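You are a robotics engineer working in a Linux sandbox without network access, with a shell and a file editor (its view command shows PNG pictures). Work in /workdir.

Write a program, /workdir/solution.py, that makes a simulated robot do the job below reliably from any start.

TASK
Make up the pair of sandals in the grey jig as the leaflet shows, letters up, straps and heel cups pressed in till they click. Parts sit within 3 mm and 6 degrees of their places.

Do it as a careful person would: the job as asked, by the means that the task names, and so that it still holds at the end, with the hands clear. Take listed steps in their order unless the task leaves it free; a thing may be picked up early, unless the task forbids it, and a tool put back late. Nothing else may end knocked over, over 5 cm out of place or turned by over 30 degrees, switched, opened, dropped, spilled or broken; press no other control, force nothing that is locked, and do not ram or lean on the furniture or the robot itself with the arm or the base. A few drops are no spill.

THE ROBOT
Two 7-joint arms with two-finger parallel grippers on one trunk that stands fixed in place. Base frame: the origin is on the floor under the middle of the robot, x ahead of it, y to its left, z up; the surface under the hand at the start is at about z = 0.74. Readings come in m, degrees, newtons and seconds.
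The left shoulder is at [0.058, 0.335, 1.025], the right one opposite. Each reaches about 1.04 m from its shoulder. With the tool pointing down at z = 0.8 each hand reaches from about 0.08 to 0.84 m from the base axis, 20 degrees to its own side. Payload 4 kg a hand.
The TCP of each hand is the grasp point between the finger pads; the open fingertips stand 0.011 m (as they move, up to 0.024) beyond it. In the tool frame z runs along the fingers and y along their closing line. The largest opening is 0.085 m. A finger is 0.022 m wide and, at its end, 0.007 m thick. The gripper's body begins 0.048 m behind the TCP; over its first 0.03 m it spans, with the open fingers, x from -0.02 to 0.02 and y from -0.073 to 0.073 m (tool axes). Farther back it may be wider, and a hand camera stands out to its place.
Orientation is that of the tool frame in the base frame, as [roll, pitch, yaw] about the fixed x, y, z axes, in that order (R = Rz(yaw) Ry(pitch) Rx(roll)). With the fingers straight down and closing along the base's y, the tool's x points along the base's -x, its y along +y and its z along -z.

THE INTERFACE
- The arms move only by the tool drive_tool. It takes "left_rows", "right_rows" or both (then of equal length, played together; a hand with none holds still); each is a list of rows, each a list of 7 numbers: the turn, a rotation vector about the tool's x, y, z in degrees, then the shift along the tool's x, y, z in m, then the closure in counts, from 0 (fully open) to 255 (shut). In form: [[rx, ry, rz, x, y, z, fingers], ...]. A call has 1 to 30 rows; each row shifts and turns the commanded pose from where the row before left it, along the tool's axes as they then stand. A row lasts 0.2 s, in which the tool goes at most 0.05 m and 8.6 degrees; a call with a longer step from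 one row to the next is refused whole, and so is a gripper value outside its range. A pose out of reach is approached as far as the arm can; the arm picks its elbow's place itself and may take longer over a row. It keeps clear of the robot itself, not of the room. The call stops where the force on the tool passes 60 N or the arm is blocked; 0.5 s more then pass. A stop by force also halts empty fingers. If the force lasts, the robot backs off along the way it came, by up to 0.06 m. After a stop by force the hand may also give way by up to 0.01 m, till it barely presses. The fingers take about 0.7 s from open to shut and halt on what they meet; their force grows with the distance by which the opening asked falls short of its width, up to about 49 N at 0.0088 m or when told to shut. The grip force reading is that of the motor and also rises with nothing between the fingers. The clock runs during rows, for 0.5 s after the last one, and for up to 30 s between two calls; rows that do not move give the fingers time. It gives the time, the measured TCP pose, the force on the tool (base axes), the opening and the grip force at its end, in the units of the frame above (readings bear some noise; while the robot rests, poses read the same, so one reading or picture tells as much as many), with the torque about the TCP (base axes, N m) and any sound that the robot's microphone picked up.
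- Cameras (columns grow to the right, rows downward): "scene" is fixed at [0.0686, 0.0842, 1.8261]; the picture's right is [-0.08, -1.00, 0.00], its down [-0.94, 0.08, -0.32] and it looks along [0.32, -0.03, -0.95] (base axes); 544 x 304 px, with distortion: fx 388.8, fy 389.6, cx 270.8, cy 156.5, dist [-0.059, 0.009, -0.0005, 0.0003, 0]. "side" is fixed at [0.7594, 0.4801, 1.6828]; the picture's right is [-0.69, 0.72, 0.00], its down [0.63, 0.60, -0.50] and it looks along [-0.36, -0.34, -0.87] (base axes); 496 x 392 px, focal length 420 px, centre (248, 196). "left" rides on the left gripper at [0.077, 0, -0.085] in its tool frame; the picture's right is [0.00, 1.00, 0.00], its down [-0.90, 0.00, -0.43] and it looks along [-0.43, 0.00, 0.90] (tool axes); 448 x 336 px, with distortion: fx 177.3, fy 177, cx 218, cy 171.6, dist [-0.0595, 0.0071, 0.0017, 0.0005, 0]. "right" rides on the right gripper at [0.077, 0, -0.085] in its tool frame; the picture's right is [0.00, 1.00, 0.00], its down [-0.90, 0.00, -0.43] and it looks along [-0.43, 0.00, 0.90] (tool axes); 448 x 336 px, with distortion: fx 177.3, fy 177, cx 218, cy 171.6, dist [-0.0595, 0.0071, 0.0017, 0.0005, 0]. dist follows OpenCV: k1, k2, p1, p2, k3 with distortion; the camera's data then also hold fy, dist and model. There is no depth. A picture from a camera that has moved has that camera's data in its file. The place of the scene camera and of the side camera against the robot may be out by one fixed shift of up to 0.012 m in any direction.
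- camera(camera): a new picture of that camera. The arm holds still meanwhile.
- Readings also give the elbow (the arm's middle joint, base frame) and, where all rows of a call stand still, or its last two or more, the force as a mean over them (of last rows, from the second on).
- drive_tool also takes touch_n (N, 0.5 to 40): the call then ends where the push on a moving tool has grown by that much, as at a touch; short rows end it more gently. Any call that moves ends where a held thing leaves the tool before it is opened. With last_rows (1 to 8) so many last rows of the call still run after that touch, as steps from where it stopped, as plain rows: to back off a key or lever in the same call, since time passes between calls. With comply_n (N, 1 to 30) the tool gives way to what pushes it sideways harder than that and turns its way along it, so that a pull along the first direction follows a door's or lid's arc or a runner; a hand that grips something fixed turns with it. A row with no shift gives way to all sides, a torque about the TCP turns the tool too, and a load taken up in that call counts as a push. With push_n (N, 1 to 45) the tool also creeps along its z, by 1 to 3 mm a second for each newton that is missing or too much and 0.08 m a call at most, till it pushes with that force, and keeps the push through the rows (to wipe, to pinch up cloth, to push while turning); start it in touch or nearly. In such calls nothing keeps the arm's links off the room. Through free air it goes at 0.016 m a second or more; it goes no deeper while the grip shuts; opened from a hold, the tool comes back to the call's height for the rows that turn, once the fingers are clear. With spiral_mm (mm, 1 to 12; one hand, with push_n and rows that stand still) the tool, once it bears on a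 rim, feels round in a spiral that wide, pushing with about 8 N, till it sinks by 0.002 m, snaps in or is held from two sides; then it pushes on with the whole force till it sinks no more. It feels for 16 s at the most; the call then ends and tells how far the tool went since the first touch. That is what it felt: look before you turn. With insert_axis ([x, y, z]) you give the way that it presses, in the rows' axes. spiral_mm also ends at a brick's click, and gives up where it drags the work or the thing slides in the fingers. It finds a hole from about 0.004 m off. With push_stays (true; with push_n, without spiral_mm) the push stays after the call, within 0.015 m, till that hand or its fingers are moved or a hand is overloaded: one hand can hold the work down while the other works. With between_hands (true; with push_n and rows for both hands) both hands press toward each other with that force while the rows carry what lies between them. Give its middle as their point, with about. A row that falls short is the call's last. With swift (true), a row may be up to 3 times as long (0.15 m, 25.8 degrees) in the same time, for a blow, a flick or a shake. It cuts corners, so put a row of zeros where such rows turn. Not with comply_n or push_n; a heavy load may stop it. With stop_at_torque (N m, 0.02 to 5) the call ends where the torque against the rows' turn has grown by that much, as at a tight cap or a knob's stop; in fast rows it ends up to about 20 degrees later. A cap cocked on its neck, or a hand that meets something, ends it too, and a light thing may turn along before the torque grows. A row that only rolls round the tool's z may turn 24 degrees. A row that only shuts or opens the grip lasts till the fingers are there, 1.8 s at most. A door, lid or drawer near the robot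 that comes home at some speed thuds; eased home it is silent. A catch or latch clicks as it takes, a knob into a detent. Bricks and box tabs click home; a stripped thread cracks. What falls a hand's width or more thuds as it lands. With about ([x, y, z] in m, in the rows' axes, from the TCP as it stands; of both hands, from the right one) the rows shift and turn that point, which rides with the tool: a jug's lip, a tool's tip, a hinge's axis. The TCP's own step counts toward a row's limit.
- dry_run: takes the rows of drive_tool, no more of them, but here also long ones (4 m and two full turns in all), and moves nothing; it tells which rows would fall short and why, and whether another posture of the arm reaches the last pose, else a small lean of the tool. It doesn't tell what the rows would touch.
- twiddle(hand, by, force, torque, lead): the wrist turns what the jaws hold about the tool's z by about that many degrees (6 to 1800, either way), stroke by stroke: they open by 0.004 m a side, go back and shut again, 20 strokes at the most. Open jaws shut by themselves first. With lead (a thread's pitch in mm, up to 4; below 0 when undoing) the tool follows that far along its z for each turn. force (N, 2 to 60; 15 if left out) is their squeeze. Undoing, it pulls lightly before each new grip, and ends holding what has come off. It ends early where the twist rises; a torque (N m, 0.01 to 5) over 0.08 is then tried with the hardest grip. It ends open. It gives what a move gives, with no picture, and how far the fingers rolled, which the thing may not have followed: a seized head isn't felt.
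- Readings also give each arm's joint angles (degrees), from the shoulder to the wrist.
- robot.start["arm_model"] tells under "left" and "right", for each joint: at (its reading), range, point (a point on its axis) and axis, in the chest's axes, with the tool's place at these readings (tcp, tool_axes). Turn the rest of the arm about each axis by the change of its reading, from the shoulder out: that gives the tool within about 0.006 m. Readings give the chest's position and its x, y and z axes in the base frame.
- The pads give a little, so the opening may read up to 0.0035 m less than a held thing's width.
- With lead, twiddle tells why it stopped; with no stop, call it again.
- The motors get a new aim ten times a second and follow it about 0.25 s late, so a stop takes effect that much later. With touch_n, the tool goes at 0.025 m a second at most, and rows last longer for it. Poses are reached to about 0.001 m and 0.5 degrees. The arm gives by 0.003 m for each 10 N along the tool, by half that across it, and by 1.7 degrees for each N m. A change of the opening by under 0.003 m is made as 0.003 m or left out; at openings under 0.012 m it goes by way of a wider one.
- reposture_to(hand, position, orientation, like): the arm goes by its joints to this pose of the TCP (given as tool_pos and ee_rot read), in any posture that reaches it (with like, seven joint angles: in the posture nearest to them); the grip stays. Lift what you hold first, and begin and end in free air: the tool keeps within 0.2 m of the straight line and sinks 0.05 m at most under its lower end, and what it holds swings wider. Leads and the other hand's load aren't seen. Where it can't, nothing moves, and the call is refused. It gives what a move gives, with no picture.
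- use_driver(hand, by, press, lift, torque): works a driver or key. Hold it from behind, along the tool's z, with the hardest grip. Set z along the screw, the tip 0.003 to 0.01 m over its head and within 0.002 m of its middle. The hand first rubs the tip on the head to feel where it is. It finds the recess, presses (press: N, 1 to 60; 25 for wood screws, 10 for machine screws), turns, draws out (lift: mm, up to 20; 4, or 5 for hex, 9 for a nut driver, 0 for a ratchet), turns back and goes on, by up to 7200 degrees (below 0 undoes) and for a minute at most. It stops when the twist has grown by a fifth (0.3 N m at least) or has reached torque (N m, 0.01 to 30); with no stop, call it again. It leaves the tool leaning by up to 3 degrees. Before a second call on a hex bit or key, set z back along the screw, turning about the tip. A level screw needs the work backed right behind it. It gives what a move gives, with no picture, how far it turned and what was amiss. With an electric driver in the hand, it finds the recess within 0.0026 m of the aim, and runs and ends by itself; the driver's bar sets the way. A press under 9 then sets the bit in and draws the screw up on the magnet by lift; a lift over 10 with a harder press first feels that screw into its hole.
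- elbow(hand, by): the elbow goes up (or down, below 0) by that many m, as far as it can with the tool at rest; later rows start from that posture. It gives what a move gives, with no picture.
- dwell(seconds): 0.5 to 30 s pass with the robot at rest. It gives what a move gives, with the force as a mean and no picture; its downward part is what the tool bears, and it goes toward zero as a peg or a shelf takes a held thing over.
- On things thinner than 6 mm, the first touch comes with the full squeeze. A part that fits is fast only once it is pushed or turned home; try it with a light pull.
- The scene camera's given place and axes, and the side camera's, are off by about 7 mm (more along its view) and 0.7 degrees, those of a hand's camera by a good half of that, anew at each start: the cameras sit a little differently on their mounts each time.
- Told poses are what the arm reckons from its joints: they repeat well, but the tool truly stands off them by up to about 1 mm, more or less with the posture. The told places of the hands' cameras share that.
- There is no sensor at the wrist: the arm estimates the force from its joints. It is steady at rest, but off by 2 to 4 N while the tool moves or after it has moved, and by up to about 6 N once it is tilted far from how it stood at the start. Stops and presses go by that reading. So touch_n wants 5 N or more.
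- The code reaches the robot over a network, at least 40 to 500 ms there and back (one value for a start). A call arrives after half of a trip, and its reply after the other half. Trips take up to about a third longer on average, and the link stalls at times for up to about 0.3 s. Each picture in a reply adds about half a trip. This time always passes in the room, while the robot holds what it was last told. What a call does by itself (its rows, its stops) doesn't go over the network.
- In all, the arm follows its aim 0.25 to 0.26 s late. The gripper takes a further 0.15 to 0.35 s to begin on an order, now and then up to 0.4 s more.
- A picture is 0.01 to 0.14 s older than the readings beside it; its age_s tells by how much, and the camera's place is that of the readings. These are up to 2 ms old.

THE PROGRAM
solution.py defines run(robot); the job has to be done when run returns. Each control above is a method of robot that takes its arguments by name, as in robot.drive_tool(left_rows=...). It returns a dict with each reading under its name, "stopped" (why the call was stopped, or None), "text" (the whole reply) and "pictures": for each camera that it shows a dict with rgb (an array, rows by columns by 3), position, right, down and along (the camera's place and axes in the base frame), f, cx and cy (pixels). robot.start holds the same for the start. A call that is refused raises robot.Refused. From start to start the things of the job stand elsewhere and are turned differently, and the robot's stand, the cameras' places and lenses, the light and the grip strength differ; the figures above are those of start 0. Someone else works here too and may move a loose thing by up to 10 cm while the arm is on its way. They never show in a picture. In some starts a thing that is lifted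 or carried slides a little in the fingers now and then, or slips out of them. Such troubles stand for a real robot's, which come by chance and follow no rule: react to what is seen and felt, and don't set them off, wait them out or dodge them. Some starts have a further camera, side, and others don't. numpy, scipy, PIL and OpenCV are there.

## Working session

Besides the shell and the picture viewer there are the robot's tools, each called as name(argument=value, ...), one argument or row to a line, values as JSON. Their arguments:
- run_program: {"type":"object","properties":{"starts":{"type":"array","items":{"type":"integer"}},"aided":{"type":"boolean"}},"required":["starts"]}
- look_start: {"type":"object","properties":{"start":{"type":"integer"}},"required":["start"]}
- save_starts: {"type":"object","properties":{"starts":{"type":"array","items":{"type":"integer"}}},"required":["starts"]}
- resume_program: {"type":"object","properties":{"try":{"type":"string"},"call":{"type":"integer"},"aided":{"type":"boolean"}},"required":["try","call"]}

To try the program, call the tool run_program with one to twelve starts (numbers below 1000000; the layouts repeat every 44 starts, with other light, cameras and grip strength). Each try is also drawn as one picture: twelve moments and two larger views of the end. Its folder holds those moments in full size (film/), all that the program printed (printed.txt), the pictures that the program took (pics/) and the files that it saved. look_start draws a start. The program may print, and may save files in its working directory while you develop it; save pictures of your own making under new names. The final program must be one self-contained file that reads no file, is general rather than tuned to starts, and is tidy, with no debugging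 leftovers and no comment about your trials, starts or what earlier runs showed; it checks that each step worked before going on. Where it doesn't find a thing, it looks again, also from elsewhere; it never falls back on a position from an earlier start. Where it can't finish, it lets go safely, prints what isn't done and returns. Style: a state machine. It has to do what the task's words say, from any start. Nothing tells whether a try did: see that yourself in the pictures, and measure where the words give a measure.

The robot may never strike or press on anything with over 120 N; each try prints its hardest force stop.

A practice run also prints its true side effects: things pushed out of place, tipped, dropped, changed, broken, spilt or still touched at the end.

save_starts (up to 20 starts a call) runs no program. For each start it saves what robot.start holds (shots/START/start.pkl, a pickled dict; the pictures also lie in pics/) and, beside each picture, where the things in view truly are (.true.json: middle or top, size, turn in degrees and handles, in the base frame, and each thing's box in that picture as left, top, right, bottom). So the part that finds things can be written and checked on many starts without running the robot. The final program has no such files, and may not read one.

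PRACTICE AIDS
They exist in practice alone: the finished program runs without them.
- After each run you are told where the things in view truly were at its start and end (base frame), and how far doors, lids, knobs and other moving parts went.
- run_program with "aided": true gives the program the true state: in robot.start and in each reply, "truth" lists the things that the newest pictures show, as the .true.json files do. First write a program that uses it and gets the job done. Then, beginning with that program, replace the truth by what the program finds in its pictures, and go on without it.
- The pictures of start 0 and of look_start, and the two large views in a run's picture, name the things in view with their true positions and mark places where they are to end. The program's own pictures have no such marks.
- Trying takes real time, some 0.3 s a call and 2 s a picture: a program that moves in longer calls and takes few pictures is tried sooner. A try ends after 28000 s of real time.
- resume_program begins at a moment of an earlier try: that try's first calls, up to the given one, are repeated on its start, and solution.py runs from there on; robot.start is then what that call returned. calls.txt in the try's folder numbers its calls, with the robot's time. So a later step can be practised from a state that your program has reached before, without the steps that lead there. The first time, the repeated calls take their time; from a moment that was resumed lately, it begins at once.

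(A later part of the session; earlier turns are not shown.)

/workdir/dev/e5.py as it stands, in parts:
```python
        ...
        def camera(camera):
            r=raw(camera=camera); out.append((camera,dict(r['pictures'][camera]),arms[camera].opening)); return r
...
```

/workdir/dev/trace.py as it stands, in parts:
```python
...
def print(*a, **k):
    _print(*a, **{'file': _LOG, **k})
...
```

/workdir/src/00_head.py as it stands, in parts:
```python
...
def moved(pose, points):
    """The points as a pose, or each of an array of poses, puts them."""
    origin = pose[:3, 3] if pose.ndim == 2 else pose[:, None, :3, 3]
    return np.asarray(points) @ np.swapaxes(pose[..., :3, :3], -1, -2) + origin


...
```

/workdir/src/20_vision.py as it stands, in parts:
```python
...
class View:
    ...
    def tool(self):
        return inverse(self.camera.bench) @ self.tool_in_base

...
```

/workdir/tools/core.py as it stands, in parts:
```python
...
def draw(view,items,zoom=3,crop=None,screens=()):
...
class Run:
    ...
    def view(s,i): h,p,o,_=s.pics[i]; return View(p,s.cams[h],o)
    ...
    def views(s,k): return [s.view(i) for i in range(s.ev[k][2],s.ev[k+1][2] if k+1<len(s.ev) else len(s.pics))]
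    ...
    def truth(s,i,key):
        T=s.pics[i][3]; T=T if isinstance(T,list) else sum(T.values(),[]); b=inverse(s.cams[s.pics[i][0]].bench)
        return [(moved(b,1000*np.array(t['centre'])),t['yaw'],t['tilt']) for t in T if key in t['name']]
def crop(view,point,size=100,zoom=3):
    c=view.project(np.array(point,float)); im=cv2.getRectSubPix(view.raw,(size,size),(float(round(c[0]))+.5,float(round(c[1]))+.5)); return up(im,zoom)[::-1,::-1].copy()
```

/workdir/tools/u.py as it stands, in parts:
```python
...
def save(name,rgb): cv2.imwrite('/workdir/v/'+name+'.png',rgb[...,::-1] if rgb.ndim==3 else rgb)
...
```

```bash
cd /workdir; cat > solution.py <<'EOF'
import numpy as np, cv2
def run(robot):
    h='left' if 0.02<robot.start['left_width']<0.05 else 'right'
    r=robot.drive_tool(**{h+'_rows':[[0]*6+[255*(1-o/85)] for o in np.linspace(30,80,11)]})
    print(round(1000*r[h+'_width'],1), r[h+'_grasp_force'], r[h+'_contact_force'], r['time'], r['stopped'])
EOF
tools/S 014_start12 "cushion l" 70 | cut -c1-170
```

```text
CHOOSE [cushion l] 
 plan FIT cushion left c0.7 w24+12 d6.4 [-152.2 135.9 25.7] t3 h-94 > [-63. 62. 54.8] t0 h-75
 #374 491s r dr16 [-255.2 -550.8 300.9] t0 h0 w0.0 g32 F[2. 1. -0.] 
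 #375 493s r re0 [-255.3 -550.7 299.6] t0 h0 w0.0 g32 F[1. 0. -0.] 
 #377 497s l dr14 [-192.4 186.3 74.5] t3 h-94 w0.0 g34 F[-1. 2. -2.] 
 #378 499s l dr2 [-192.4 186.1 74.4] t3 h-94 w85.1 g0 F[-1. 2. -2.] 
 #381 501s l dr4 [-102.2 181.8 71.7] t3 h-94 w85.1 g0 F[-2. 0. -0.] 
 #384 503s l dr4 [-151.5 133.5 56.2] t3 h-94 w85.1 g0 F[-0. 0. -1.] 
 refit cushion True sup 0.66 n3 moved 0.9/4 -> [-153.3 136.6 5.7] r[4.7 -0.1 -1.7] err [-0.4 -0.5 -0.6]
 #387 506s l dr3 [-153.9 132.5 54.3] t5 h-92 w85.1 g0 F[-1. 0. -1.] 
 plan FIT cushion left c0.7 w24+12 d6.4 [-153.4 135. 25.1] t5 h-92 > [-63. 62. 54.8] t0 h-75
PICK
 #389 508s l dr2 [-153.7 132.6 54.4] t5 h-92 w35.7 g0 F[-1. 0. -1.] 
 #390 510s l dr1 [-153.3 132.9 51.1] t5 h-92 w35.7 g0 F[-1. -0. -0.] 
 #391 511s l dr5 {T10.0} [-153.8 133.8 37.4] t5 h-92 w35.7 g0 F[-1. -1. -1.] 
 #392 513s l dr5 {T10.0} [-152.5 134.8 25.2] t4 h-92 w35.7 g0 F[-1. 0. -1.] 
 #393 515s l dr4 [-152.6 134.7 24.5] t4 h-92 w22.3 g42 F[-1. 0. -1.] 
 #394 517s l dr4 [-152.7 134.9 49.8] t4 h-92 w22.3 g42 F[-0. 1. -1.] 
 hold sup 0.87 slid [-0.1 0. -0. ] rot [0. 0. 0.] -> [-152.7 136.3 31.1] r[4.7 -0.2 -1.7] err [-0.8 -1.8 -1.1]
 #397 519s l dr5 [-61.9 61.2 62.1] t0 h-75 w22.3 g43 F[0. 0. -1.] 
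 hold sup 0.85 slid [-0. 0.1 0. ] rot [0. 0. -0.] -> [-62.5 62.1 43.1] r[0.2 -0.1 14.9] err [0.5 -1. -1.2]
 goal off [-0.2 -0.1 -0.3] r[-0. 0. -0.1]
 #399 521s l dr1 [-63.9 62. 59.5] t1 h-75 w22.3 g43 F[0. 0. -0.] 
 #400 522s l dr1 {T10.0} [-63.3 61.8 57.3] t0 h-75 w22.3 g43 F[0. 0. -0.] 
 #401 523s l dr1 {T10.0} [-63. 61.5 55.6] t0 h-76 w22.3 g43 F[-0. 1. 1.] 
RELEASE
 #402 524s l dr2 [-63.1 61.4 54.6] t0 h-76 w36.1 g0 F[-0. 1. -1.] 
 #403 526s l dr3 [-62.7 61. 85. ] t0 h-76 w36.1 g0 F[-0. 2. -3.] 
INSPECT [cushion l] cushion [-63.3 61.8 36.7] r[0.1 0.4 14.5]
 #405 530s l dr14 [-123.2 106.9 92.2] t0 h0 w36.1 g0 F[0. 1. -2.] 
 #406 532s l dr2 [-123.7 107.4 92.2] t0 h0 w84.9 g0 F[-0. 1. -2.] 
 #409 534s l dr5 [-123.3 16.3 91.4] t0 h0 w84.9 g0 F[1. 0. -2.] 
 #412 536s l dr4 [-72.8 62. 91.3] t0 h0 w84.9 g0 F[-2. 0. -1.] 
 refit cushion True sup 0.81 n3 moved 6.5/6 -> [-62.9 62.2 30.2] r[1.6 -4.9 -0.3] err [0.1 0.2 -0.1]
CHOOSE [cushion l] 
PRESS
 #415 540s l dr3 [-63.3 62.3 79.7] t0 h0 w84.9 g0 F[-1. 1. -1.] 
 #416 542s l dr4 [-63.3 62.2 80. ] t0 h0 w0.0 g34 F[-1. 1. -1.] 
 #417 543s l dr1 [-63.6 62.2 64.8] t0 h0 w0.0 g34 F[-1. 1. -1.] 
 #418 544s l dr3 {T10.0} [-63.4 61.7 57.9] t0 h0 w0.0 g35 F[-1. 0. 0.] 
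 #419 546s l dr2 {T10.0} [-63.5 61.7 57.7] t0 h-0 w0.0 g33 F[-3. 3. 9.] 
 #420 548s l dr6 {P10} [-63.4 61.6 57.7] t0 h-0 w0.0 g33 F[-3. 3. 11.] 
 #421 549s l dr2 [-63. 61.9 77.1] t0 h-0 w0.0 g35 F[-2. -1. -2.] 
CHOOSE [cushion r] 
 plan FIT cushion right c0.7 w24+12 d6.4 [-168.4 -325.9 24.8] t0 h5 > [-63. -61.9 54.8] t0 h15
 #423 554s l dr15 [-255.7 530. 301.4] t0 h0 w0.0 g34 F[-0. 1. -2.] 
 #424 555s l re0 [-255.1 529.2 300.1] t0 h0 w0.0 g35 F[-1. -1. -2.] 
 #426 558s r dr9 [-214.3 -375.5 69.1] t1 h5 w0.0 g32 F[1. 0. 0.] 
 #427 560s r dr2 [-214.3 -375.8 69.3] t0 h5 w85.1 g0 F[1. 0. -0.] 
 #430 563s r dr4 [-222.3 -285.7 70.5] t0 h6 w85.1 g0 F[1. -0. 0.] 
 #433 565s r dr4 [-167.9 -326.2 54.8] t0 h5 w85.1 g0 F[2. 1. 1.] 
 refit heel cup True sup 0.72 n3 moved 0.7/3 -> [-111.7 -365.5 21.7] r[0. 0.6 -89.8] err [0.2 -0. -1.6]
 refit blue strap True sup 0.92 n3 moved 0.5/0 -> [-111.6 -281.6 21.9] r[2.6 2.5 -89.8] err [0.4 -0. -1.7]
 refit cushion True sup 0.77 n3 moved 0.4/2 -> [-168.4 -326. 4.9] r[1.5 -0.1 52.3] err [-0.4 -0.7 -1.5]
 #436 569s r dr3 [-171.1 -327.5 54.3] t1 h7 w85.1 g0 F[1. 0. 0.] 
 plan FIT cushion right c0.8 w24+12 d6.4 [-171.7 -326.9 24.4] t1 h7 > [-66.4 -62.9 54.8] t0 h15
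PICK
 #438 571s r dr2 [-171.3 -327.1 54.6] t1 h7 w36.1 g0 F[1. 0. 0.] 
 #439 572s r dr1 [-172.3 -327.6 49.9] t1 h7 w36.1 g0 F[2. 2. 1.] 
 #440 574s r dr5 {T10.0} [-171.3 -327.1 35.8] t1 h8 w36.1 g0 F[1. 0. 2.] 
 #441 575s r dr4 {T10.0} [-170.9 -327.1 25.2] t1 h7 w36.1 g0 F[1. 1. 1.] 
 #442 577s r dr4 [-171. -327.1 25.1] t1 h7 w22.1 g43 F[1. 1. 1.] 
 #443 579s r dr4 [-170.7 -327.1 50.3] t1 h7 w22.1 g43 F[1. 1. -1.] 
 hold sup 0.57 slid [-0. -0.1 -0. ] rot [-0. 0. -0.] -> [-167.6 -326. 30.2] r[1.4 -0.2 52.3] err [0.4 -0.7 -1.2]
 #446 582s r dr10 [-67.3 -60.8 62.2] t0 h15 w22.1 g43 F[0. 1. 0.] 
 hold sup 0.52 slid [0. -0.1 0. ] rot [-0. -0. -0.] -> [-65. -60.9 42. ] r[-0.1 0.2 60.3] err [0. -0.6 -1.4]
 goal off [-0.4 0.2 0.3] r[-0. -0. -0.4]
 #448 584s r dr1 [-66. -63.6 61.4] t0 h14 w22.1 g44 F[1. -0. 1.] 
 #449 585s r dr1 {T10.0} [-66.4 -62.5 59. ] t0 h14 w22.1 g43 F[1. 0. 1.] 
 #450 586s r dr2 {T10.0} [-66.1 -63.1 55.8] t0 h14 w22.1 g42 F[0. 1. 3.] 
```

resume_program(
  try="014_start4",
  call=119,
)

```text
start 4: the program ran to its end; ended at 165 s after 1 calls; force stops 0; side effects: none; picture: runs/020_start4/film.png
truly, at the start (base frame, m): left sandal outsole middle [0.585, 0.2, 0.77], turned 0.0 degrees; left sandal midsole middle [0.585, 0.302, 0.763], turned 0.0 degrees; left sandal footbed middle [0.58, 0.404, 0.764], turned -4.0 degrees; orange heel cushion middle [0.364, 0.386, 0.745], turned 49.0 degrees; right sandal outsole middle [0.585, -0.18, 0.77], turned 0.0 degrees; right sandal midsole middle [0.585, -0.282, 0.763], turned 0.0 degrees; right sandal footbed middle [0.577, -0.377, 0.764], turned 4.0 degrees; orange heel cushion middle [0.434, -0.178, 0.76], turned -36.0 degrees; red strap middle [0.377, 0.148, 0.747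], turned 14.0 degrees; yellow strap middle [0.489, 0.299, 0.759], turned -171.0 degrees; blue strap middle [0.423, 0.288, 0.775], turned -90.0 degrees; green heel cup middle [0.423, 0.355, 0.768], turned -90.0 degrees; red strap middle [0.391, -0.091, 0.747], turned -105.0 degrees; yellow strap middle [0.36, -0.459, 0.747], turned 177.0 degrees; blue strap middle [0.423, -0.272, 0.775], turned -90.0 degrees; green heel cup middle [0.423, -0.335, 0.768], turned -90.0 degrees
truly, at the end (base frame, m): left sandal outsole middle [0.535, 0.073, 0.762], turned 0.0 degrees; left sandal midsole middle [0.585, 0.302, 0.763], turned 0.0 degrees; left sandal footbed middle [0.58, 0.404, 0.764], turned -4.0 degrees; orange heel cushion middle [0.364, 0.386, 0.745], turned 49.0 degrees; right sandal outsole middle [0.536, -0.052, 0.762], turned -1.0 degrees; right sandal midsole middle [0.585, -0.282, 0.763], turned 0.0 degrees; right sandal footbed middle [0.577, -0.377, 0.764], turned 4.0 degrees; orange heel cushion middle [0.434, -0.178, 0.76], turned -36.0 degrees; red strap middle [0.377, 0.148, 0.747], turned 14.0 degrees; yellow strap middle [0.489, 0.299, 0.759], turned -171.0 degrees; blue strap middle [0.423, 0.288, 0.775], turned -90.0 degrees; green heel cup middle [0.423, 0.355, 0.768], turned -90.0 degrees; red strap middle [0.391, -0.091, 0.747], turned -105.0 degrees; yellow strap middle [0.36, -0.459, 0.747], turned 177.0 degrees; blue strap middle [0.423, -0.272, 0.775], turned -90.0 degrees; green heel cup middle [0.423, -0.335, 0.768], turned -90.0 degrees
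80.8 0.0 [0.7, -0.4, 0.7] 164.9 None
```

```bash
cd /workdir; tools/L 014_start12 450 500 | grep -v "^CARRY\|^ALIGN\|^LOWER\|^APPROACH" | cut -c1-160; tools/P <<'EOF'
r=Run('014_start12')
k=r.at(447); ims=[]
for e in r.ev:
    if e[0]=='hold' and 440<e[1]<450:
        v=r.view(e[2]); ims.append(draw(v,[(SHAPES['cushion'],v.tool@e[4])],6,420)); print(r.truth(e[2],'cushion'), (v.tool@e[4])[:3,3])
k=r.at(456)
for v in r.views(k): ims.append(crop(v,(-63,-62,34),70,6))
save('a',np.hstack(ims[:4]))
EOF
```

```text
 #450 586s r dr2 {T10.0} [-66.1 -63.1 55.8] t0 h14 w22.1 g42 F[0. 1. 3.] j7 -47 
RELEASE [cushion r] cushion [-65. -60.9 42. ] r[-0.1 0.2 60.3]
 #451 588s r dr2 [-66. -63.2 54.6] t0 h14 w36.1 g0 F[0. 1. -0.] j7 -47 
 #452 589s r dr3 [-66. -63.1 85.7] t0 h14 w36.1 g0 F[1. 0. -1.] j7 -45 
INSPECT [cushion r] cushion [-63.6 -62.2 35.6] r[0.5 0.2 59.2]
 #454 591s r dr4 [-123.7 -16.6 90.2] t0 h0 w36.1 g0 F[2. 0. -0.] j7 -66 
 #455 593s r dr2 [-123.4 -16.9 89.9] t0 h0 w85.1 g0 F[2. 0. -0.] j7 -66 
 #458 596s r dr5 [-124.1 -107.3 90.8] t0 h0 w85.1 g0 F[2. 1. 0.] j7 -61 
 #461 598s r dr4 [-73.4 -62.2 89.7] t0 h-0 w85.1 g0 F[1. 1. -0.] j7 -58 
 refit cushion True sup 0.63 n3 moved 0.3/9 -> [-63.3 -62.1 35.6] r[-4.2 3.9 6.1] err [-0.3 -0.8 -1.8]
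CHOOSE [cushion r] 
 plan FIT cushion right c0.8 w24+12 d5.4 [-62. -60.6 56. ] t6 h51 > [-62.9 -62. 54.8] t0 h60
 #464 603s r dr10 [-54.8 -124.5 106.4] t6 h51 w85.1 g0 F[0. 1. -0.] j7 -6 
 #467 605s r dr5 [-126.1 -67.8 105.6] t6 h51 w85.1 g0 F[2. 0. -0.] j7 -17 
 #470 607s r dr4 [-59.7 -57.2 85.5] t6 h51 w85.1 g0 F[-1. 1. 0.] j7 -11 
 refit cushion True sup 0.77 n3 moved 0.6/4 -> [-63.3 -62.6 35.4] r[-3.7 0.3 8.4] err [-0.2 -1.3 -2.1]
 #473 611s r dr3 [-67.6 -65.8 86.4] t4 h53 w85.1 g0 F[1. 1. -0.] j7 -12 
 plan FIT cushion right c1.0 w24+12 d5.4 [-67.4 -66.9 56.1] t4 h53 > [-66.4 -68.1 54.8] t0 h60
PICK [cushion r] cushion [-63.3 -62.6 35.4] r[-3.7 0.3 8.4]
 #475 613s r dr2 [-67.6 -65.6 86.2] t4 h53 w35.7 g0 F[1. 1. -0.] j7 -12 
 #476 614s r dr1 [-67.1 -65.4 82.1] t4 h53 w35.7 g0 F[2. 1. -0.] j7 -13 
 #477 616s r dr5 {T10.0} [-67.1 -65.3 67.4] t4 h53 w35.7 g0 F[1. 1. 1.] j7 -13 
 #478 617s r dr4 {T10.0} [-67.6 -67.7 56.7] t4 h53 w35.7 g0 F[2. 1. 1.] j7 -13 
 #479 619s r dr4 [-67.5 -67.3 56.9] t4 h53 w22.1 g43 F[2. 1. 1.] j7 -13 
 #480 621s r dr4 [-66.7 -66.6 82.2] t4 h53 w22.1 g42 F[0. 0. -0.] j7 -12 
 hold sup 0.68 slid [-0. 0. -0.] rot [-0. -0. 0.] -> [-63.4 -61.5 60.5] r[-3.6 0.3 8.3] err [-0.3 -1.2 -1.9]
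 #483 623s r dr3 [-67.6 -68.9 63.6] t0 h60 w22.1 g43 F[1. -0. 1.] j7 -6 
 hold sup 0.52 slid [-0. -0.2 -0. ] rot [0. 0. 0.] -> [-63.1 -61.9 42.8] r[-0. -0.3 15. ] err [-0.1 -0.6 -1.6]
 goal off [0. 0. 0.] r[0. 0. 0.]
 #485 624s r dr1 [-66.3 -68.2 63.7] t0 h60 w22.1 g43 F[-0. -0. 5.] j7 -6 
 #486 625s r dr1 {T10.0} [-66.4 -68.6 61.2] t0 h60 w22.1 g43 F[-0. 0. 3.] j7 -6 
 #487 627s r dr3 {T10.0} [-66.7 -67.9 61.1] t0 h60 w22.1 g43 F[1. 0. 2.] j7 -6  3  TOUCH; the commanded pose now 
 #488 628s r dr1 [-66.1 -69.4 62.9] t0 h60 w22.1 g43 F[2. 0. -0.] j7 -6 
 hold sup 0.56 slid [-0.1 -0.2 -0. ] rot [0. 0. 0.] -> [-63.3 -62.5 42.2] r[0.3 0.1 14.9] err [-0.3 -1.3 -1.2]
 goal off [0. 0. 0.] r[0. 0. 0.]
 #490 630s r dr1 [-65.6 -68.3 62.5] t0 h60 w22.1 g43 F[1. -1. 0.] j7 -6 
 #491 630s r dr1 {T10.0} [-66.6 -68.4 62.4] t0 h60 w22.1 g43 F[2. -0. 3.] j7 -6 
 #492 632s r dr3 {T10.0} [-66.5 -67.7 61.7] t0 h60 w22.1 g43 F[0. 0. 1.] j7 -6  3  TOUCH; the commanded pose now 
 #493 633s r dr1 [-66. -68.9 62.3] t1 h60 w22.1 g43 F[1. 1. 0.] j7 -6 
 hold sup 0.54 slid [-0. -0.1 -0. ] rot [0. 0. 0.] -> [-62.9 -62.8 41.2] r[-0.1 0.3 15. ] err [-0.9 -0.5 -1.2]
 goal off [0. 0. 0.] r[0. 0. 0.]
 #495 635s r dr1 [-66.3 -68.9 62.5] t1 h60 w22.1 g43 F[1. 0. 1.] j7 -6 
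 #496 636s r dr1 {T10.0} [-66.5 -68.5 62.3] t0 h60 w22.1 g43 F[-2. -0. 5.] j7 -6 
 #497 637s r dr3 {T10.0} [-65.9 -67.4 61.5] t0 h60 w22.1 g43 F[0. 0. 2.] j7 -6  3  TOUCH; the commanded pose now 
 #498 638s r dr1 [-66.3 -69.3 62.1] t1 h60 w22.1 g43 F[1. 0. 1.] j7 -5 
LAY_ASIDE [cushion r] cushion [-62.9 -62.8 41.2] r[-0.1 0.3 15. ]
 plan PARK cushion right c6.3 w24+12 d-0.0 [-66. -69.3 62.3] t1 h60 > [-111.6 -193.8 41.1] t0 h60
 #500 640s r dr5 [-111.6 -194.4 57.6] t0 h60 w22.1 g43 F[2. 1. 1.] j7 -4 
[(array([-63.05,  61.71,  30.42]), -138.0, 0), (array([-168.  , -325.3 ,   31.42]), -92.0, 0)] [-167.63 -325.97   30.25]
[(array([-63.05,  61.71,  30.42]), -138.0, 0), (array([-65.03, -60.29,  43.42]), -84.0, 2)] [-64.99 -60.9   42.  ]
```

View /workdir/v/a.png

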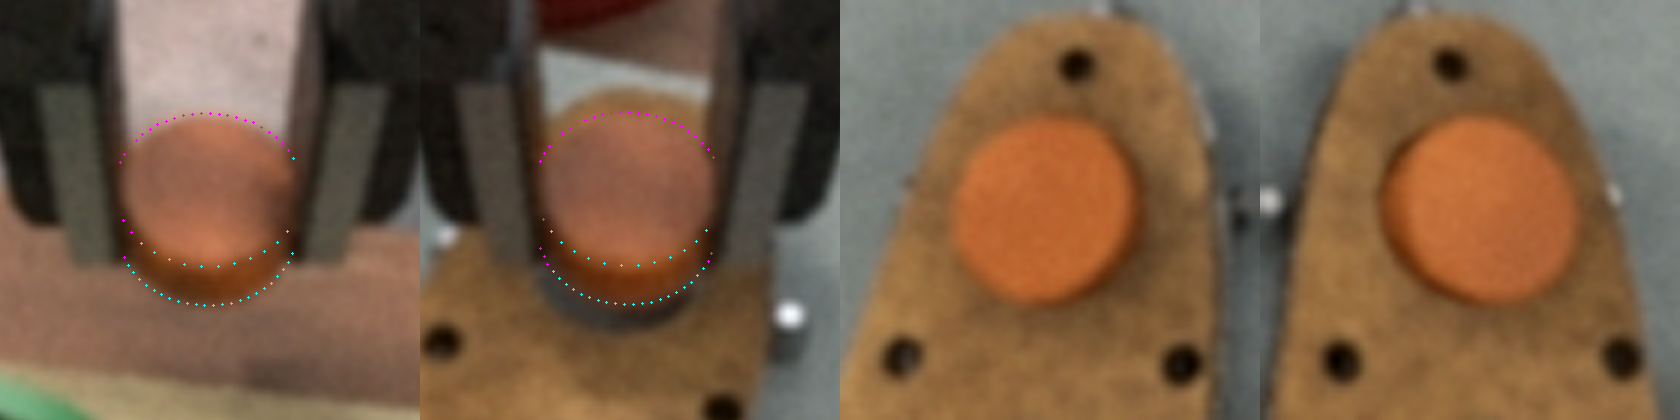

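```bash
cd /workdir; tools/S 014_start39 "cushion l" 200 | grep -v "dr[0-9]* \[" | cut -c1-160 | head -40; tools/P <<'EOF'
r=Run('014_start12')
print(r.cams['right'].bench[:3,3], moved(r.cams['right'].bench,[-63,-62,57]))
EOF
cat > solution.py <<'EOF'
import numpy as np, cv2
def run(robot):
    h='right'
    def d(rows,**k):
        r=robot.drive_tool(**{h+'_rows':rows},**k); print(r[h+'_tool_pos'], r[h+'_contact_force'], r['stopped']); return r
    d([[0,0,0,0.0104,0,0.018,255]]+[[0]*6+[255]]*4)
    d([[0,0,0,0,0,0.003,255]]*6,touch_n=10)
    for f in (10,22): d([[0]*6+[255]]*6,push_n=f)
    d([[0,0,0,0,0,-0.02,255]])
EOF
```

```text
CHOOSE [cushion l] 
 plan FIT cushion left c0.6 w24+12 d6.4 [-85.9 467.2 24.4] t3 h-37 > [-63.1 62. 54.8] t0 h-60
 #373 448s r re0 [-255.5 -449.8 299.4] t0 h0 w0.0 g34 F[1. 1. 0.] 
 refit yellow strap True sup 0.86 n2 moved 0.4/1 -> [-162.3 442.5 7.8] r[-101.8 41.9 100.6] err [-0.1 -1. 0.1]
 refit cushion True sup 0.87 n3 moved 0.4/1 -> [-86.1 468. 5.2] r[3.9 -0.5 53.2] err [-0.1 -1.3 -0.3]
 plan FIT cushion left c0.6 w24+12 d6.4 [-85.7 466.8 24.7] t4 h-37 > [-63. 62. 54.8] t0 h-60
PICK
 #389 465s l dr5 {T10.0} [-85.6 466. 36.3] t4 h-37 w36.4 g0 F[-0. 1. 1.] 
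 #390 467s l dr4 {T10.0} [-85.5 466.9 25. ] t4 h-37 w36.4 g0 F[-1. 0. 0.] 
 hold sup 0.98 slid [-0.2 -0.1 -0.1] rot [-0. -0. -0.] -> [-86.1 468.6 30.3] r[3.8 -0.5 53.4] err [-0.1 -1.7 -0.2]
 hold sup 0.95 slid [-0.1 0.1 -0. ] rot [-0. 0. -0.] -> [-65.2 61.5 41.4] r[-0.1 -0. 29.8] err [-0.2 -1.7 -1.2]
 goal off [-0.1 -0.6 -0.1] r[-0. 0. -0.1]
 #398 476s l dr1 {T10.0} [-62.4 60.3 57.7] t1 h-60 w22.3 g43 F[-0. 0. 1.] 
 #399 477s l dr1 {T10.0} [-63.6 61.6 55.7] t0 h-60 w22.3 g43 F[-1. -1. 1.] 
RELEASE
INSPECT [cushion l] cushion [-63.6 61.9 36. ] r[0.1 0. 30.3]
 refit red strap True sup 0.86 n3 moved 0.3/1 -> [-136.1 53.3 7.5] r[-124.8 6.7 123.8] err [0.2 -1.5 -0.1]
 refit cushion True sup 0.74 n3 moved 1.4/6 -> [-63.4 61.1 34.8] r[-4.7 0.1 -3.8] err [0.6 -2.1 -0.7]
CHOOSE [cushion l] 
 plan FIT cushion left c1.1 w24+12 d5.4 [-63.7 55.8 55.8] t5 h-94 > [-63. 55. 54.8] t0 h-90
 refit red strap True sup 0.75 n3 moved 0.8/1 -> [-136.8 53.2 7.3] r[-124.8 5.9 122.6] err [-0.5 -1.6 -0.3]
 refit cushion True sup 0.68 n3 moved 0.7/7 -> [-64. 61.4 34.7] r[-1.5 -2.5 5.2] err [0. -1.8 -0.8]
 plan FIT cushion left c1.2 w24+12 d4.4 [-64.9 61.9 56.1] t3 h-100 > [-63. 62. 54.8] t0 h-90
PICK
 #426 507s l dr5 {T10.0} [-65.9 62.2 68.4] t3 h-100 w36.0 g0 F[-1. 0. 1.] 
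 #427 509s l dr5 {T10.0} [-64.9 62.1 55.6] t3 h-100 w36.0 g0 F[-1. 1. 1.] 
 hold sup 0.85 slid [0. -0. 0.] rot [-0. -0. 0.] -> [-63.3 61.4 59.8] r[-1.6 -2.6 5.3] err [-0.3 -0.9 -0.8]
 hold sup 0.98 slid [0. 0. 0.] rot [-0. -0. 0.] -> [-63.4 62.3 42.9] r[0.2 -0.2 14.6] err [-0.4 -0.9 -0.7]
 goal off [0. 0. 0.] r[0. 0. 0.]
 #435 516s l dr1 {T10.0} [-63.2 62.1 62.2] t1 h-90 w22.1 g43 F[-1. -0. 3.] 
 #436 518s l dr3 {T10.0} [-63.1 62.1 61.7] t0 h-90 w22.1 g44 F[0. -1. 2.]  3  TOUCH; 
 hold sup 1.00 slid [-0. 0.2 -0. ] rot [-0. -0. -0.] -> [-64. 62.3 41.1] r[0. 1. 15.2] err [-1. -0.9 -1.5]
 goal off [0. 0. 0.] r[0. 0. 0.]
 #440 521s l dr1 {T10.0} [-62.5 61.6 61.9] t0 h-90 w22.1 g43 F[-0. -0. 2.] 
 #441 522s l dr3 {T10.0} [-63.2 62. 61. ] t0 h-90 w22.1 g42 F[-1. -1. 1.]  3  TOUCH; 
 hold sup 0.99 slid [-0. 0.3 -0. ] rot [-0. -0. 0.] -> [-62.5 61.1 41.4] r[0. 0.2 14.7] err [-0.5 -1.1 -1.2]
 goal off [0. 0. 0.] r[0. 0. 0.]
 #445 526s l dr1 {T10.0} [-62.7 61.6 61.7] t0 h-90 w22.1 g43 F[-1. 0. 4.] 
 #446 527s l dr3 {T10.0} [-63.1 61.7 61.9] t0 h-90 w22.1 g43 F[-1. 0. 2.]  3  TOUCH; 
LAY_ASIDE
[585.04  10.28 738.58] [522.03 -51.71 795.58]
```

resume_program(
  try="014_start12",
  call=461,
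)

```text
start 12: the program ran to its end; ended at 606 s after 5 calls; force stops 0; side effects: none; picture: runs/021_start12/film.png
truly, at the start (base frame, m): left sandal outsole middle [0.635, 0.2, 0.77], turned 0.0 degrees; left sandal midsole middle [0.635, 0.302, 0.763], turned 0.0 degrees; left sandal footbed middle [0.633, 0.402, 0.764], turned 1.0 degrees; orange heel cushion middle [0.432, 0.147, 0.745], turned -155.0 degrees; right sandal outsole middle [0.635, -0.18, 0.77], turned 0.0 degrees; right sandal midsole middle [0.63, -0.278, 0.763], turned -4.0 degrees; right sandal footbed middle [0.634, -0.373, 0.763], turned 3.0 degrees; orange heel cushion middle [0.417, -0.315, 0.745], turned -91.0 degrees; red strap middle [0.531, 0.285, 0.759], turned -159.0 degrees; yellow strap middle [0.539, 0.483, 0.747], turned 153.0 degrees; blue strap middle [0.473, 0.288, 0.775], turned -90.0 degrees; green heel cup middle [0.473, 0.355, 0.768], turned -90.0 degrees; red strap middle [0.435, -0.086, 0.747], turned -164.0 degrees; yellow strap middle [0.439, 0.026, 0.747], turned 148.0 degrees; blue strap middle [0.473, -0.272, 0.775], turned -90.0 degrees; green heel cup middle [0.473, -0.335, 0.768], turned -90.0 degrees
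truly, at the end (base frame, m): left sandal outsole middle [0.585, 0.072, 0.762], turned 0.0 degrees; left sandal midsole middle [0.585, 0.072, 0.761], turned 0.0 degrees; left sandal footbed middle [0.585, 0.073, 0.768], turned 0.0 degrees; orange heel cushion middle [0.522, 0.072, 0.769], turned -138.0 degrees; right sandal outsole middle [0.584, -0.052, 0.762], turned 0.0 degrees; right sandal midsole middle [0.584, -0.052, 0.761], turned -1.0 degrees; right sandal footbed middle [0.585, -0.052, 0.768], turned 0.0 degrees; orange heel cushion middle [0.522, -0.051, 0.775], turned -84.0 degrees; red strap middle [0.631, 0.229, 0.755], turned -108.0 degrees; yellow strap middle [0.539, 0.483, 0.747], turned 153.0 degrees; blue strap middle [0.473, 0.288, 0.775], turned -90.0 degrees; green heel cup middle [0.473, 0.355, 0.768], turned -90.0 degrees; red strap middle [0.435, -0.086, 0.747], turned -164.0 degrees; yellow strap middle [0.439, 0.026, 0.747], turned 148.0 degrees; blue strap middle [0.473, -0.272, 0.775], turned -90.0 degrees; green heel cup middle [0.473, -0.335, 0.768], turned -90.0 degrees
[0.5226, -0.052, 0.8125] [0.2, 0.9, 0.4] None
[0.5231, -0.0522, 0.8053] [0.8, -1.0, 2.3] stopped in row 6 (right hand): the force on the tool changed by as much as was asked; the commanded pose now lies on the row's line, as far along as the tool got
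[0.5231, -0.0521, 0.8052] [-1.1, -2.4, 10.1] None
[0.5233, -0.0519, 0.8042] [-4.2, -4.5, 22.2] None
[0.5235, -0.0522, 0.8127] [1.3, 0.1, -0.9] None
```

```bash
cd /workdir; for r in runs/012_* runs/014_*; do echo $r; grep -A14 "^INSPECT \[cushion" $r/log.txt | grep "^INSPECT \[cushion.*\] cushion\|refit cushion" | cut -c1-150 | sed 's/ of the.*sandal//' | head -4; done 2>/dev/null | head -50
cat > solution.py <<'EOF'
import numpy as np, cv2
def run(robot):
    h='right'
    def T():
        T=robot.camera(camera=h)['truth']; T=T if isinstance(T,list) else sum(T.values(),[])
        return [(t['name'][-7:],t['centre'],t['yaw'],t['tilt']) for t in T if ('cushion' in t['name'] or 'footbed' in t['name']) and t['centre'][1]<0]
    def d(rows,**k):
        r=robot.drive_tool(**{h+'_rows':rows},**k); print(r[h+'_tool_pos'], r[h+'_contact_force'], T(), [l for l in r['text'].split('\n') if 'heard' in l]); return r
    d([[0,0,0,0.0104,0,0.018,255]]+[[0]*6+[255]]*4)
    d([[0,0,0,0,0,0.003,255]]*6,touch_n=10)
    d([[0]*6+[255]]*6,push_n=8)
    for x,y in ((2,0),(-2,2),(-2,-2),(2,-2),(0,2)): d([[0,0,0,x/3000,y/3000,0,255]]*3,push_n=8)
    for f in (30,45): d([[0]*6+[255]]*6,push_n=f)
    d([[0,0,0,0,0,-0.03,255]])
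EOF
```

```text
runs/012_start1
runs/012_start28
runs/012_start39
INSPECT [cushion] cushion [-63.3  62.1  34.3] r[ 0.1 -0.  30. ]
  refit cushion True sup 0.89 n3 moved 1.4/25 -> [-63.5  61.5  33.1] r[-21.  -14.4  55.8] err [ 0.8 -1.8 -0.3]
INSPECT [cushion] cushion [-63.  -61.2  36.9] r[-0.2 -0.4 90.2]
  refit cushion True sup 0.57 n3 moved 5.4/20 -> [-63.4 -60.8  31.5] r[-15.1  11.5  -2.9] err [ 0.7 -1.4 -1.1]
runs/012_start40
INSPECT [cushion] cushion [-61.1  55.4  47.7] r[ 4.2 -2.1 29. ]
  refit cushion True sup 0.91 n3 moved 19.4/47 -> [-62.6  60.8  29.2] r[ 2.7 45.9 15.1] err [-0.4 -1.1 -0.3]
INSPECT [cushion] cushion [-63.7 -61.2  28.6] r[-0.   0.1 -0.2]
  refit cushion True sup 0.81 n3 moved 6.6/14 -> [-62.3 -59.7  34.9] r[-10.9  -9.    0.6] err [ 0.3 -0.1 -0.7]
runs/014_start0
INSPECT [cushion] cushion [-62.2  62.6  36.4] r[ -0.    0.3 -14.9]
  refit cushion True sup 0.83 n3 moved 1.7/6 -> [-62.5  61.9  34.9] r[  1.2  -5.1 -13. ] err [ 0.1 -0.8 -0.7]
INSPECT [cushion] cushion [-62.6  62.7  35.5] r[-0.  -0.1 15. ]
  refit cushion True sup 0.82 n3 moved 6.3/4 -> [-62.6  62.6  29.3] r[ 3.  -0.8  2.3] err [ 0.  -0.1 -0.3]
runs/014_start1
INSPECT [cushion] cushion [-63.1  60.5  36.1] r[ -0.   -0.1 -29.7]
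  refit cushion True sup 0.85 n3 moved 4.5/17 -> [-62.8  61.6  31.8] r[-15.1   7.9  56.3] err [ 1.2  0.1 -1.1]
INSPECT [cushion] cushion [-63.1 -60.4  35.2] r[ 0.3 -0.  44.8]
  refit cushion True sup 0.71 n3 moved 6.1/4 -> [-63.1 -60.4  29.1] r[ 2.  -1.7  3. ] err [ 1.2 -0.2  0.2]
runs/014_start12
INSPECT [cushion] cushion [-63.3  61.8  36.7] r[ 0.1  0.4 14.5]
  refit cushion True sup 0.81 n3 moved 6.5/6 -> [-62.9  62.2  30.2] r[ 1.6 -4.9 -0.3] err [ 0.1  0.2 -0.1]
INSPECT [cushion] cushion [-63.6 -62.2  35.6] r[ 0.5  0.2 59.2]
  refit cushion True sup 0.63 n3 moved 0.3/9 -> [-63.3 -62.1  35.6] r[-4.2  3.9  6.1] err [-0.3 -0.8 -1.8]
runs/014_start23
INSPECT [cushion] cushion [-62.5  61.3  35.5] r[-0.3  0.4 30.2]
  refit cushion True sup 0.88 n3 moved 5.8/3 -> [-63.2  61.6  29.8] r[-1.3 -1.  58.1] err [-0.1  0.2  0.2]
INSPECT [cushion] cushion [-65.2 -60.6  36.2] r[-23.9 178.3   0.4]
  refit cushion True sup 0.71 n3 moved 6.4/3 -> [-64.3 -62.1  30.1] r[-2.6 -1.2  1.9] err [ 0.1 -0.8  1.4]
runs/014_start28
runs/014_start39
INSPECT [cushion] cushion [-63.6  61.9  36. ] r[ 0.1  0.  30.3]
  refit cushion True sup 0.74 n3 moved 1.4/6 -> [-63.4  61.1  34.8] r[-4.7  0.1 -3.8] err [ 0.6 -2.1 -0.7]
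INSPECT [cushion] cushion [-148.   117.3   19.2] r[0.2 0.1 0.2]
  refit cushion True sup 0.70 n3 moved 7.1/20 -> [-143.   122.1   17.5] r[-18.1   1.5   8.3] err [-0.   2.8 11.9]
runs/014_start4
INSPECT [cushion] cushion [-63.8  61.2  36. ] r[-0.2 -0.2  0.3]
  refit cushion True sup 0.87 n3 moved 6.6/8 -> [-63.1  61.8  29.5] r[0.7 8.  1.9] err [-0.1 -0.6  0.1]
INSPECT [cushion] cushion [-101.5 -187.9   20.3] r[-0.1  0.4 57. ]
  refit cushion False sup 0.00 n3 moved 0.0/0 -> [-101.5 -187.9   20.3] r[-0.1  0.4 57. ] err [21.9 22.4  0.5]
runs/014_start43
INSPECT [cushion] cushion [-63.2  60.3  35.5] r[-0.2 -0.4 29.5]
  refit cushion True sup 0.96 n3 moved 3.0/18 -> [-63.8  61.8  32.9] r[-15.7  -9.7   0.4] err [-0.5 -0.7 -0. ]
INSPECT [cushion] cushion [-62.5 -60.4  35. ] r[ 0.1 -0.6 44.9]
  refit cushion True sup 0.88 n3 moved 2.0/20 -> [-62.8 -60.9  33.1] r[19.5 -4.5  5.3] err [1.1 0.5 0.5]
```

resume_program(
  try="014_start12",
  call=461,
  aided=true,
)

```text
start 12: the program ran to its end; ended at 619 s after 22 calls; force stops 0; side effects: none; picture: runs/022_start12/film.png
truly, at the start (base frame, m): left sandal outsole middle [0.635, 0.2, 0.77], turned 0.0 degrees; left sandal midsole middle [0.635, 0.302, 0.763], turned 0.0 degrees; left sandal footbed middle [0.633, 0.402, 0.764], turned 1.0 degrees; orange heel cushion middle [0.432, 0.147, 0.745], turned -155.0 degrees; right sandal outsole middle [0.635, -0.18, 0.77], turned 0.0 degrees; right sandal midsole middle [0.63, -0.278, 0.763], turned -4.0 degrees; right sandal footbed middle [0.634, -0.373, 0.763], turned 3.0 degrees; orange heel cushion middle [0.417, -0.315, 0.745], turned -91.0 degrees; red strap middle [0.531, 0.285, 0.759], turned -159.0 degrees; yellow strap middle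 [0.539, 0.483, 0.747], turned 153.0 degrees; blue strap middle [0.473, 0.288, 0.775], turned -90.0 degrees; green heel cup middle [0.473, 0.355, 0.768], turned -90.0 degrees; red strap middle [0.435, -0.086, 0.747], turned -164.0 degrees; yellow strap middle [0.439, 0.026, 0.747], turned 148.0 degrees; blue strap middle [0.473, -0.272, 0.775], turned -90.0 degrees; green heel cup middle [0.473, -0.335, 0.768], turned -90.0 degrees
truly, at the end (base frame, m): left sandal outsole middle [0.585, 0.072, 0.762], turned 0.0 degrees; left sandal midsole middle [0.585, 0.072, 0.761], turned 0.0 degrees; left sandal footbed middle [0.585, 0.073, 0.768], turned 0.0 degrees; orange heel cushion middle [0.522, 0.072, 0.769], turned -138.0 degrees; right sandal outsole middle [0.585, -0.052, 0.762], turned 0.0 degrees; right sandal midsole middle [0.585, -0.052, 0.761], turned -1.0 degrees; right sandal footbed middle [0.585, -0.052, 0.768], turned -1.0 degrees; orange heel cushion middle [0.522, -0.05, 0.769], turned -85.0 degrees; red strap middle [0.631, 0.229, 0.755], turned -108.0 degrees; yellow strap middle [0.539, 0.483, 0.747], turned 153.0 degrees; blue strap middle [0.473, 0.288, 0.775], turned -90.0 degrees; green heel cup middle [0.473, 0.355, 0.768], turned -90.0 degrees; red strap middle [0.435, -0.086, 0.747], turned -164.0 degrees; yellow strap middle [0.439, 0.026, 0.747], turned 148.0 degrees; blue strap middle [0.473, -0.272, 0.775], turned -90.0 degrees; green heel cup middle [0.473, -0.335, 0.768], turned -90.0 degrees
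[0.5226, -0.052, 0.8125] [0.2, 0.9, 0.4] [('footbed', [0.585, -0.052, 0.768], 0.0, 0), ('cushion', [0.522, -0.051, 0.776], -85.0, 1)] []
[0.5237, -0.0517, 0.8053] [0.7, 0.0, 2.5] [('footbed', [0.585, -0.052, 0.768], 0.0, 0), ('cushion', [0.522, -0.051, 0.776], -85.0, 1)] []
[0.5233, -0.0517, 0.8052] [-0.7, -1.0, 9.1] [('footbed', [0.584, -0.052, 0.768], 0.0, 0), ('cushion', [0.522, -0.051, 0.776], -85.0, 1)] []
[0.5238, -0.0514, 0.8052] [-2.6, -1.1, 8.6] [('footbed', [0.585, -0.052, 0.768], 0.0, 0), ('cushion', [0.522, -0.051, 0.776], -85.0, 1)] []
[0.5237, -0.0516, 0.8052] [0.5, 1.7, 7.7] [('footbed', [0.585, -0.052, 0.768], 0.0, 0), ('cushion', [0.522, -0.051, 0.776], -85.0, 1)] []
[0.523, -0.052, 0.8054] [3.0, -1.0, 7.8] [('footbed', [0.584, -0.052, 0.768], 0.0, 0), ('cushion', [0.521, -0.051, 0.776], -85.0, 0)] []
[0.5234, -0.0509, 0.805] [-1.0, -2.5, 8.7] [('footbed', [0.585, -0.052, 0.768], -1.0, 0), ('cushion', [0.522, -0.05, 0.776], -85.0, 0)] []
[0.5233, -0.0511, 0.805] [0.9, 1.3, 6.0] [('footbed', [0.585, -0.052, 0.768], -1.0, 0), ('cushion', [0.522, -0.05, 0.776], -85.0, 0)] []
[0.5235, -0.0508, 0.8033] [-5.6, -4.1, 30.0] [('footbed', [0.585, -0.052, 0.768], -1.0, 0), ('cushion', [0.522, -0.05, 0.774], -85.0, 0)] []
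[0.5234, -0.0506, 0.7981] [-9.3, -7.4, 45.5] [('footbed', [0.585, -0.052, 0.768], -1.0, 0), ('cushion', [0.522, -0.05, 0.769], -85.0, 0)] []
[0.5238, -0.052, 0.8027] [0.8, 0.3, -0.3] [('footbed', [0.585, -0.052, 0.768], -1.0, 0), ('cushion', [0.522, -0.05, 0.769], -85.0, 0)] []
```

```bash
cd /workdir; cat > solution.py <<'EOF'
import numpy as np, cv2
from scipy.spatial.transform import Rotation as R
np.set_printoptions(suppress=True,precision=2)
def run(robot):
    h='right'; P=lambda r:1000*np.array(r[h+'_tool_pos']); A=lambda r:R.from_euler('xyz',r[h+'_ee_rot'],degrees=True)
    p0=P(robot.start); a0=A(robot.start); cmd=np.zeros(3)
    def d(v,n=1,z=0,**k):
        nonlocal cmd
        cmd=cmd+v
        r=robot.drive_tool(**{h+'_rows':[[0,0,0,*(a0.inv().apply(v)/1000/n),0]]*n+[[0]*7]*z},**k)
        print(np.array(v,float), n,z,k,'meas',P(r)-p0,'meas-cmd',P(r)-p0-cmd,(A(r)*a0.inv()).as_rotvec(degrees=True)); return P(r)-p0
    for i in range(2): d([0,0,0])
    for v in ([10,0,0],[0,0,0],[0,10,0],[0,0,0],[0,0,-10],[0,0,0],[0,0,-3],[0,0,-3]): p=d(v)
    for v in ([0,0,-3],[0,0,-3],[0,0,0]): p=d(v,touch_n=10)
    t=np.array([12,8,-22.])
    for i in range(8): p=d(t-p)
    t=np.array([10,10,-22.])
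    for i in range(6): p=d(t-p,1,3)
    for i in range(6): p=d([0.3,0,0])
EOF
```

```text
(no output)
```

resume_program(
  try="014_start12",
  call=461,
)

```text
start 12: the program ran to its end; ended at 633 s after 33 calls; force stops 0; side effects: none; picture: runs/023_start12/film.png
truly, at the start (base frame, m): left sandal outsole middle [0.635, 0.2, 0.77], turned 0.0 degrees; left sandal midsole middle [0.635, 0.302, 0.763], turned 0.0 degrees; left sandal footbed middle [0.633, 0.402, 0.764], turned 1.0 degrees; orange heel cushion middle [0.432, 0.147, 0.745], turned -155.0 degrees; right sandal outsole middle [0.635, -0.18, 0.77], turned 0.0 degrees; right sandal midsole middle [0.63, -0.278, 0.763], turned -4.0 degrees; right sandal footbed middle [0.634, -0.373, 0.763], turned 3.0 degrees; orange heel cushion middle [0.417, -0.315, 0.745], turned -91.0 degrees; red strap middle [0.531, 0.285, 0.759], turned -159.0 degrees; yellow strap middle [0.539, 0.483, 0.747], turned 153.0 degrees; blue strap middle [0.473, 0.288, 0.775], turned -90.0 degrees; green heel cup middle [0.473, 0.355, 0.768], turned -90.0 degrees; red strap middle [0.435, -0.086, 0.747], turned -164.0 degrees; yellow strap middle [0.439, 0.026, 0.747], turned 148.0 degrees; blue strap middle [0.473, -0.272, 0.775], turned -90.0 degrees; green heel cup middle [0.473, -0.335, 0.768], turned -90.0 degrees
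truly, at the end (base frame, m): left sandal outsole middle [0.585, 0.072, 0.762], turned 0.0 degrees; left sandal midsole middle [0.585, 0.072, 0.761], turned 0.0 degrees; left sandal footbed middle [0.585, 0.073, 0.768], turned 0.0 degrees; orange heel cushion middle [0.522, 0.072, 0.769], turned -138.0 degrees; right sandal outsole middle [0.584, -0.052, 0.762], turned 0.0 degrees; right sandal midsole middle [0.584, -0.052, 0.761], turned -1.0 degrees; right sandal footbed middle [0.585, -0.052, 0.768], turned 0.0 degrees; orange heel cushion middle [0.522, -0.051, 0.776], turned -85.0 degrees; red strap middle [0.631, 0.229, 0.755], turned -108.0 degrees; yellow strap middle [0.539, 0.483, 0.747], turned 153.0 degrees; blue strap middle [0.473, 0.288, 0.775], turned -90.0 degrees; green heel cup middle [0.473, 0.355, 0.768], turned -90.0 degrees; red strap middle [0.435, -0.086, 0.747], turned -164.0 degrees; yellow strap middle [0.439, 0.026, 0.747], turned 148.0 degrees; blue strap middle [0.473, -0.272, 0.775], turned -90.0 degrees; green heel cup middle [0.473, -0.335, 0.768], turned -90.0 degrees
.2 -0.5  0.5] meas-cmd [ 0.2 -0.5  0.5] [0. 0. 0.]
[ 0. 10.  0.] 1 0 {} meas [10.8  9.7  0.8] meas-cmd [ 0.8 -0.3  0.8] [0. 0. 0.]
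[0. 0. 0.] 1 0 {} meas [10.5  9.6  0.6] meas-cmd [ 0.5 -0.4  0.6] [0. 0. 0.]
[  0.   0. -10.] 1 0 {} meas [ 9.8  9.7 -9.4] meas-cmd [-0.2 -0.3  0.6] [0. 0. 0.]
[0. 0. 0.] 1 0 {} meas [10.   9.5 -9.1] meas-cmd [ 0.  -0.5  0.9] [0. 0. 0.]
[ 0.  0. -3.] 1 0 {} meas [  9.5   9.6 -12.4] meas-cmd [-0.5 -0.4  0.6] [0. 0. 0.]
[ 0.  0. -3.] 1 0 {} meas [  9.9   9.7 -15.5] meas-cmd [-0.1 -0.3  0.5] [0. 0. 0.]
[ 0.  0. -3.] 1 0 {'touch_n': 10} meas [ 10.5   9.8 -18.7] meas-cmd [ 0.5 -0.2  0.3] [0. 0. 0.]
[ 0.  0. -3.] 1 0 {'touch_n': 10} meas [ 10.4  10.1 -20.9] meas-cmd [0.4 0.1 1.1] [0. 0. 0.]
[0. 0. 0.] 1 0 {'touch_n': 10} meas [ 10.5  10.1 -21.1] meas-cmd [0.5 0.1 0.9] [0. 0. 0.]
[ 1.5 -2.1 -0.9] 1 0 {} meas [ 11.8   7.9 -22.2] meas-cmd [ 0.3 -0.   0.7] [-0.  -0.1 -0. ]
[0.2 0.1 0.2] 1 0 {} meas [ 11.8   7.9 -22.2] meas-cmd [ 0.1 -0.1  0.5] [0. 0. 0.]
[0.2 0.1 0.2] 1 0 {} meas [ 11.8   7.9 -22.2] meas-cmd [-0.1 -0.2  0.3] [0. 0. 0.]
[0.2 0.1 0.2] 1 0 {} meas [ 12.3   8.1 -22.3] meas-cmd [ 0.2 -0.1 -0. ] [0. 0. 0.]
[-0.3 -0.1  0.3] 1 0 {} meas [ 12.5   8.3 -21.8] meas-cmd [0.7 0.2 0.2] [0. 0. 0.]
[-0.5 -0.3 -0.2] 1 0 {} meas [ 11.4   7.5 -21.8] meas-cmd [ 0.1 -0.3  0.4] [0. 0. 0.]
[ 0.6  0.5 -0.2] 1 0 {} meas [ 12.5   7.9 -21.7] meas-cmd [ 0.6 -0.4  0.7] [0. 0. 0.]
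[-0.5  0.1 -0.3] 1 0 {} meas [ 11.4   8.6 -21.7] meas-cmd [0.  0.2 1. ] [-0.  -0.1  0.1]
[-1.4  1.4 -0.3] 1 3 {} meas [ 10.4   9.5 -21.8] meas-cmd [ 0.4 -0.3  1.2] [0. 0. 0.]
[-0.4  0.5 -0.2] 1 3 {} meas [  9.9  10.4 -22.6] meas-cmd [0.3 0.1 0.6] [0. 0. 0.]
[ 0.1 -0.4  0.6] 1 3 {} meas [ 10.5   9.6 -21.8] meas-cmd [ 0.8 -0.3  0.8] [0. 0. 0.]
[-0.5  0.4 -0.2] 1 3 {} meas [  9.8  10.3 -21.9] meas-cmd [ 0.6 -0.   0.9] [0. 0. 0.]
[ 0.2 -0.3 -0.1] 1 3 {} meas [  9.8  10.3 -21.9] meas-cmd [0.4 0.3 1. ] [0. 0. 0.]
[ 0.2 -0.3 -0.1] 1 3 {} meas [ 10.    9.3 -22.7] meas-cmd [ 0.4 -0.4  0.3] [0. 0. 0.]
[0.3 0.  0. ] 1 0 {} meas [ 10.    9.4 -22.6] meas-cmd [ 0.1 -0.3  0.4] [0. 0. 0.]
[0.3 0.  0. ] 1 0 {} meas [ 10.    9.3 -22.7] meas-cmd [-0.2 -0.4  0.3] [0. 0. 0.]
[0.3 0.  0. ] 1 0 {} meas [ 10.    9.3 -22.7] meas-cmd [-0.5 -0.4  0.3] [0. 0. 0.]
[0.3 0.  0. ] 1 0 {} meas [ 11.2   9.8 -22.6] meas-cmd [0.4 0.1 0.4] [0. 0. 0.]
[0.3 0.  0. ] 1 0 {} meas [ 11.3   9.8 -22.5] meas-cmd [0.2 0.1 0.5] [0. 0. 0.]
[0.3 0.  0. ] 1 0 {} meas [ 11.2   9.8 -22.6] meas-cmd [-0.2  0.1  0.4] [0. 0. 0.]
```

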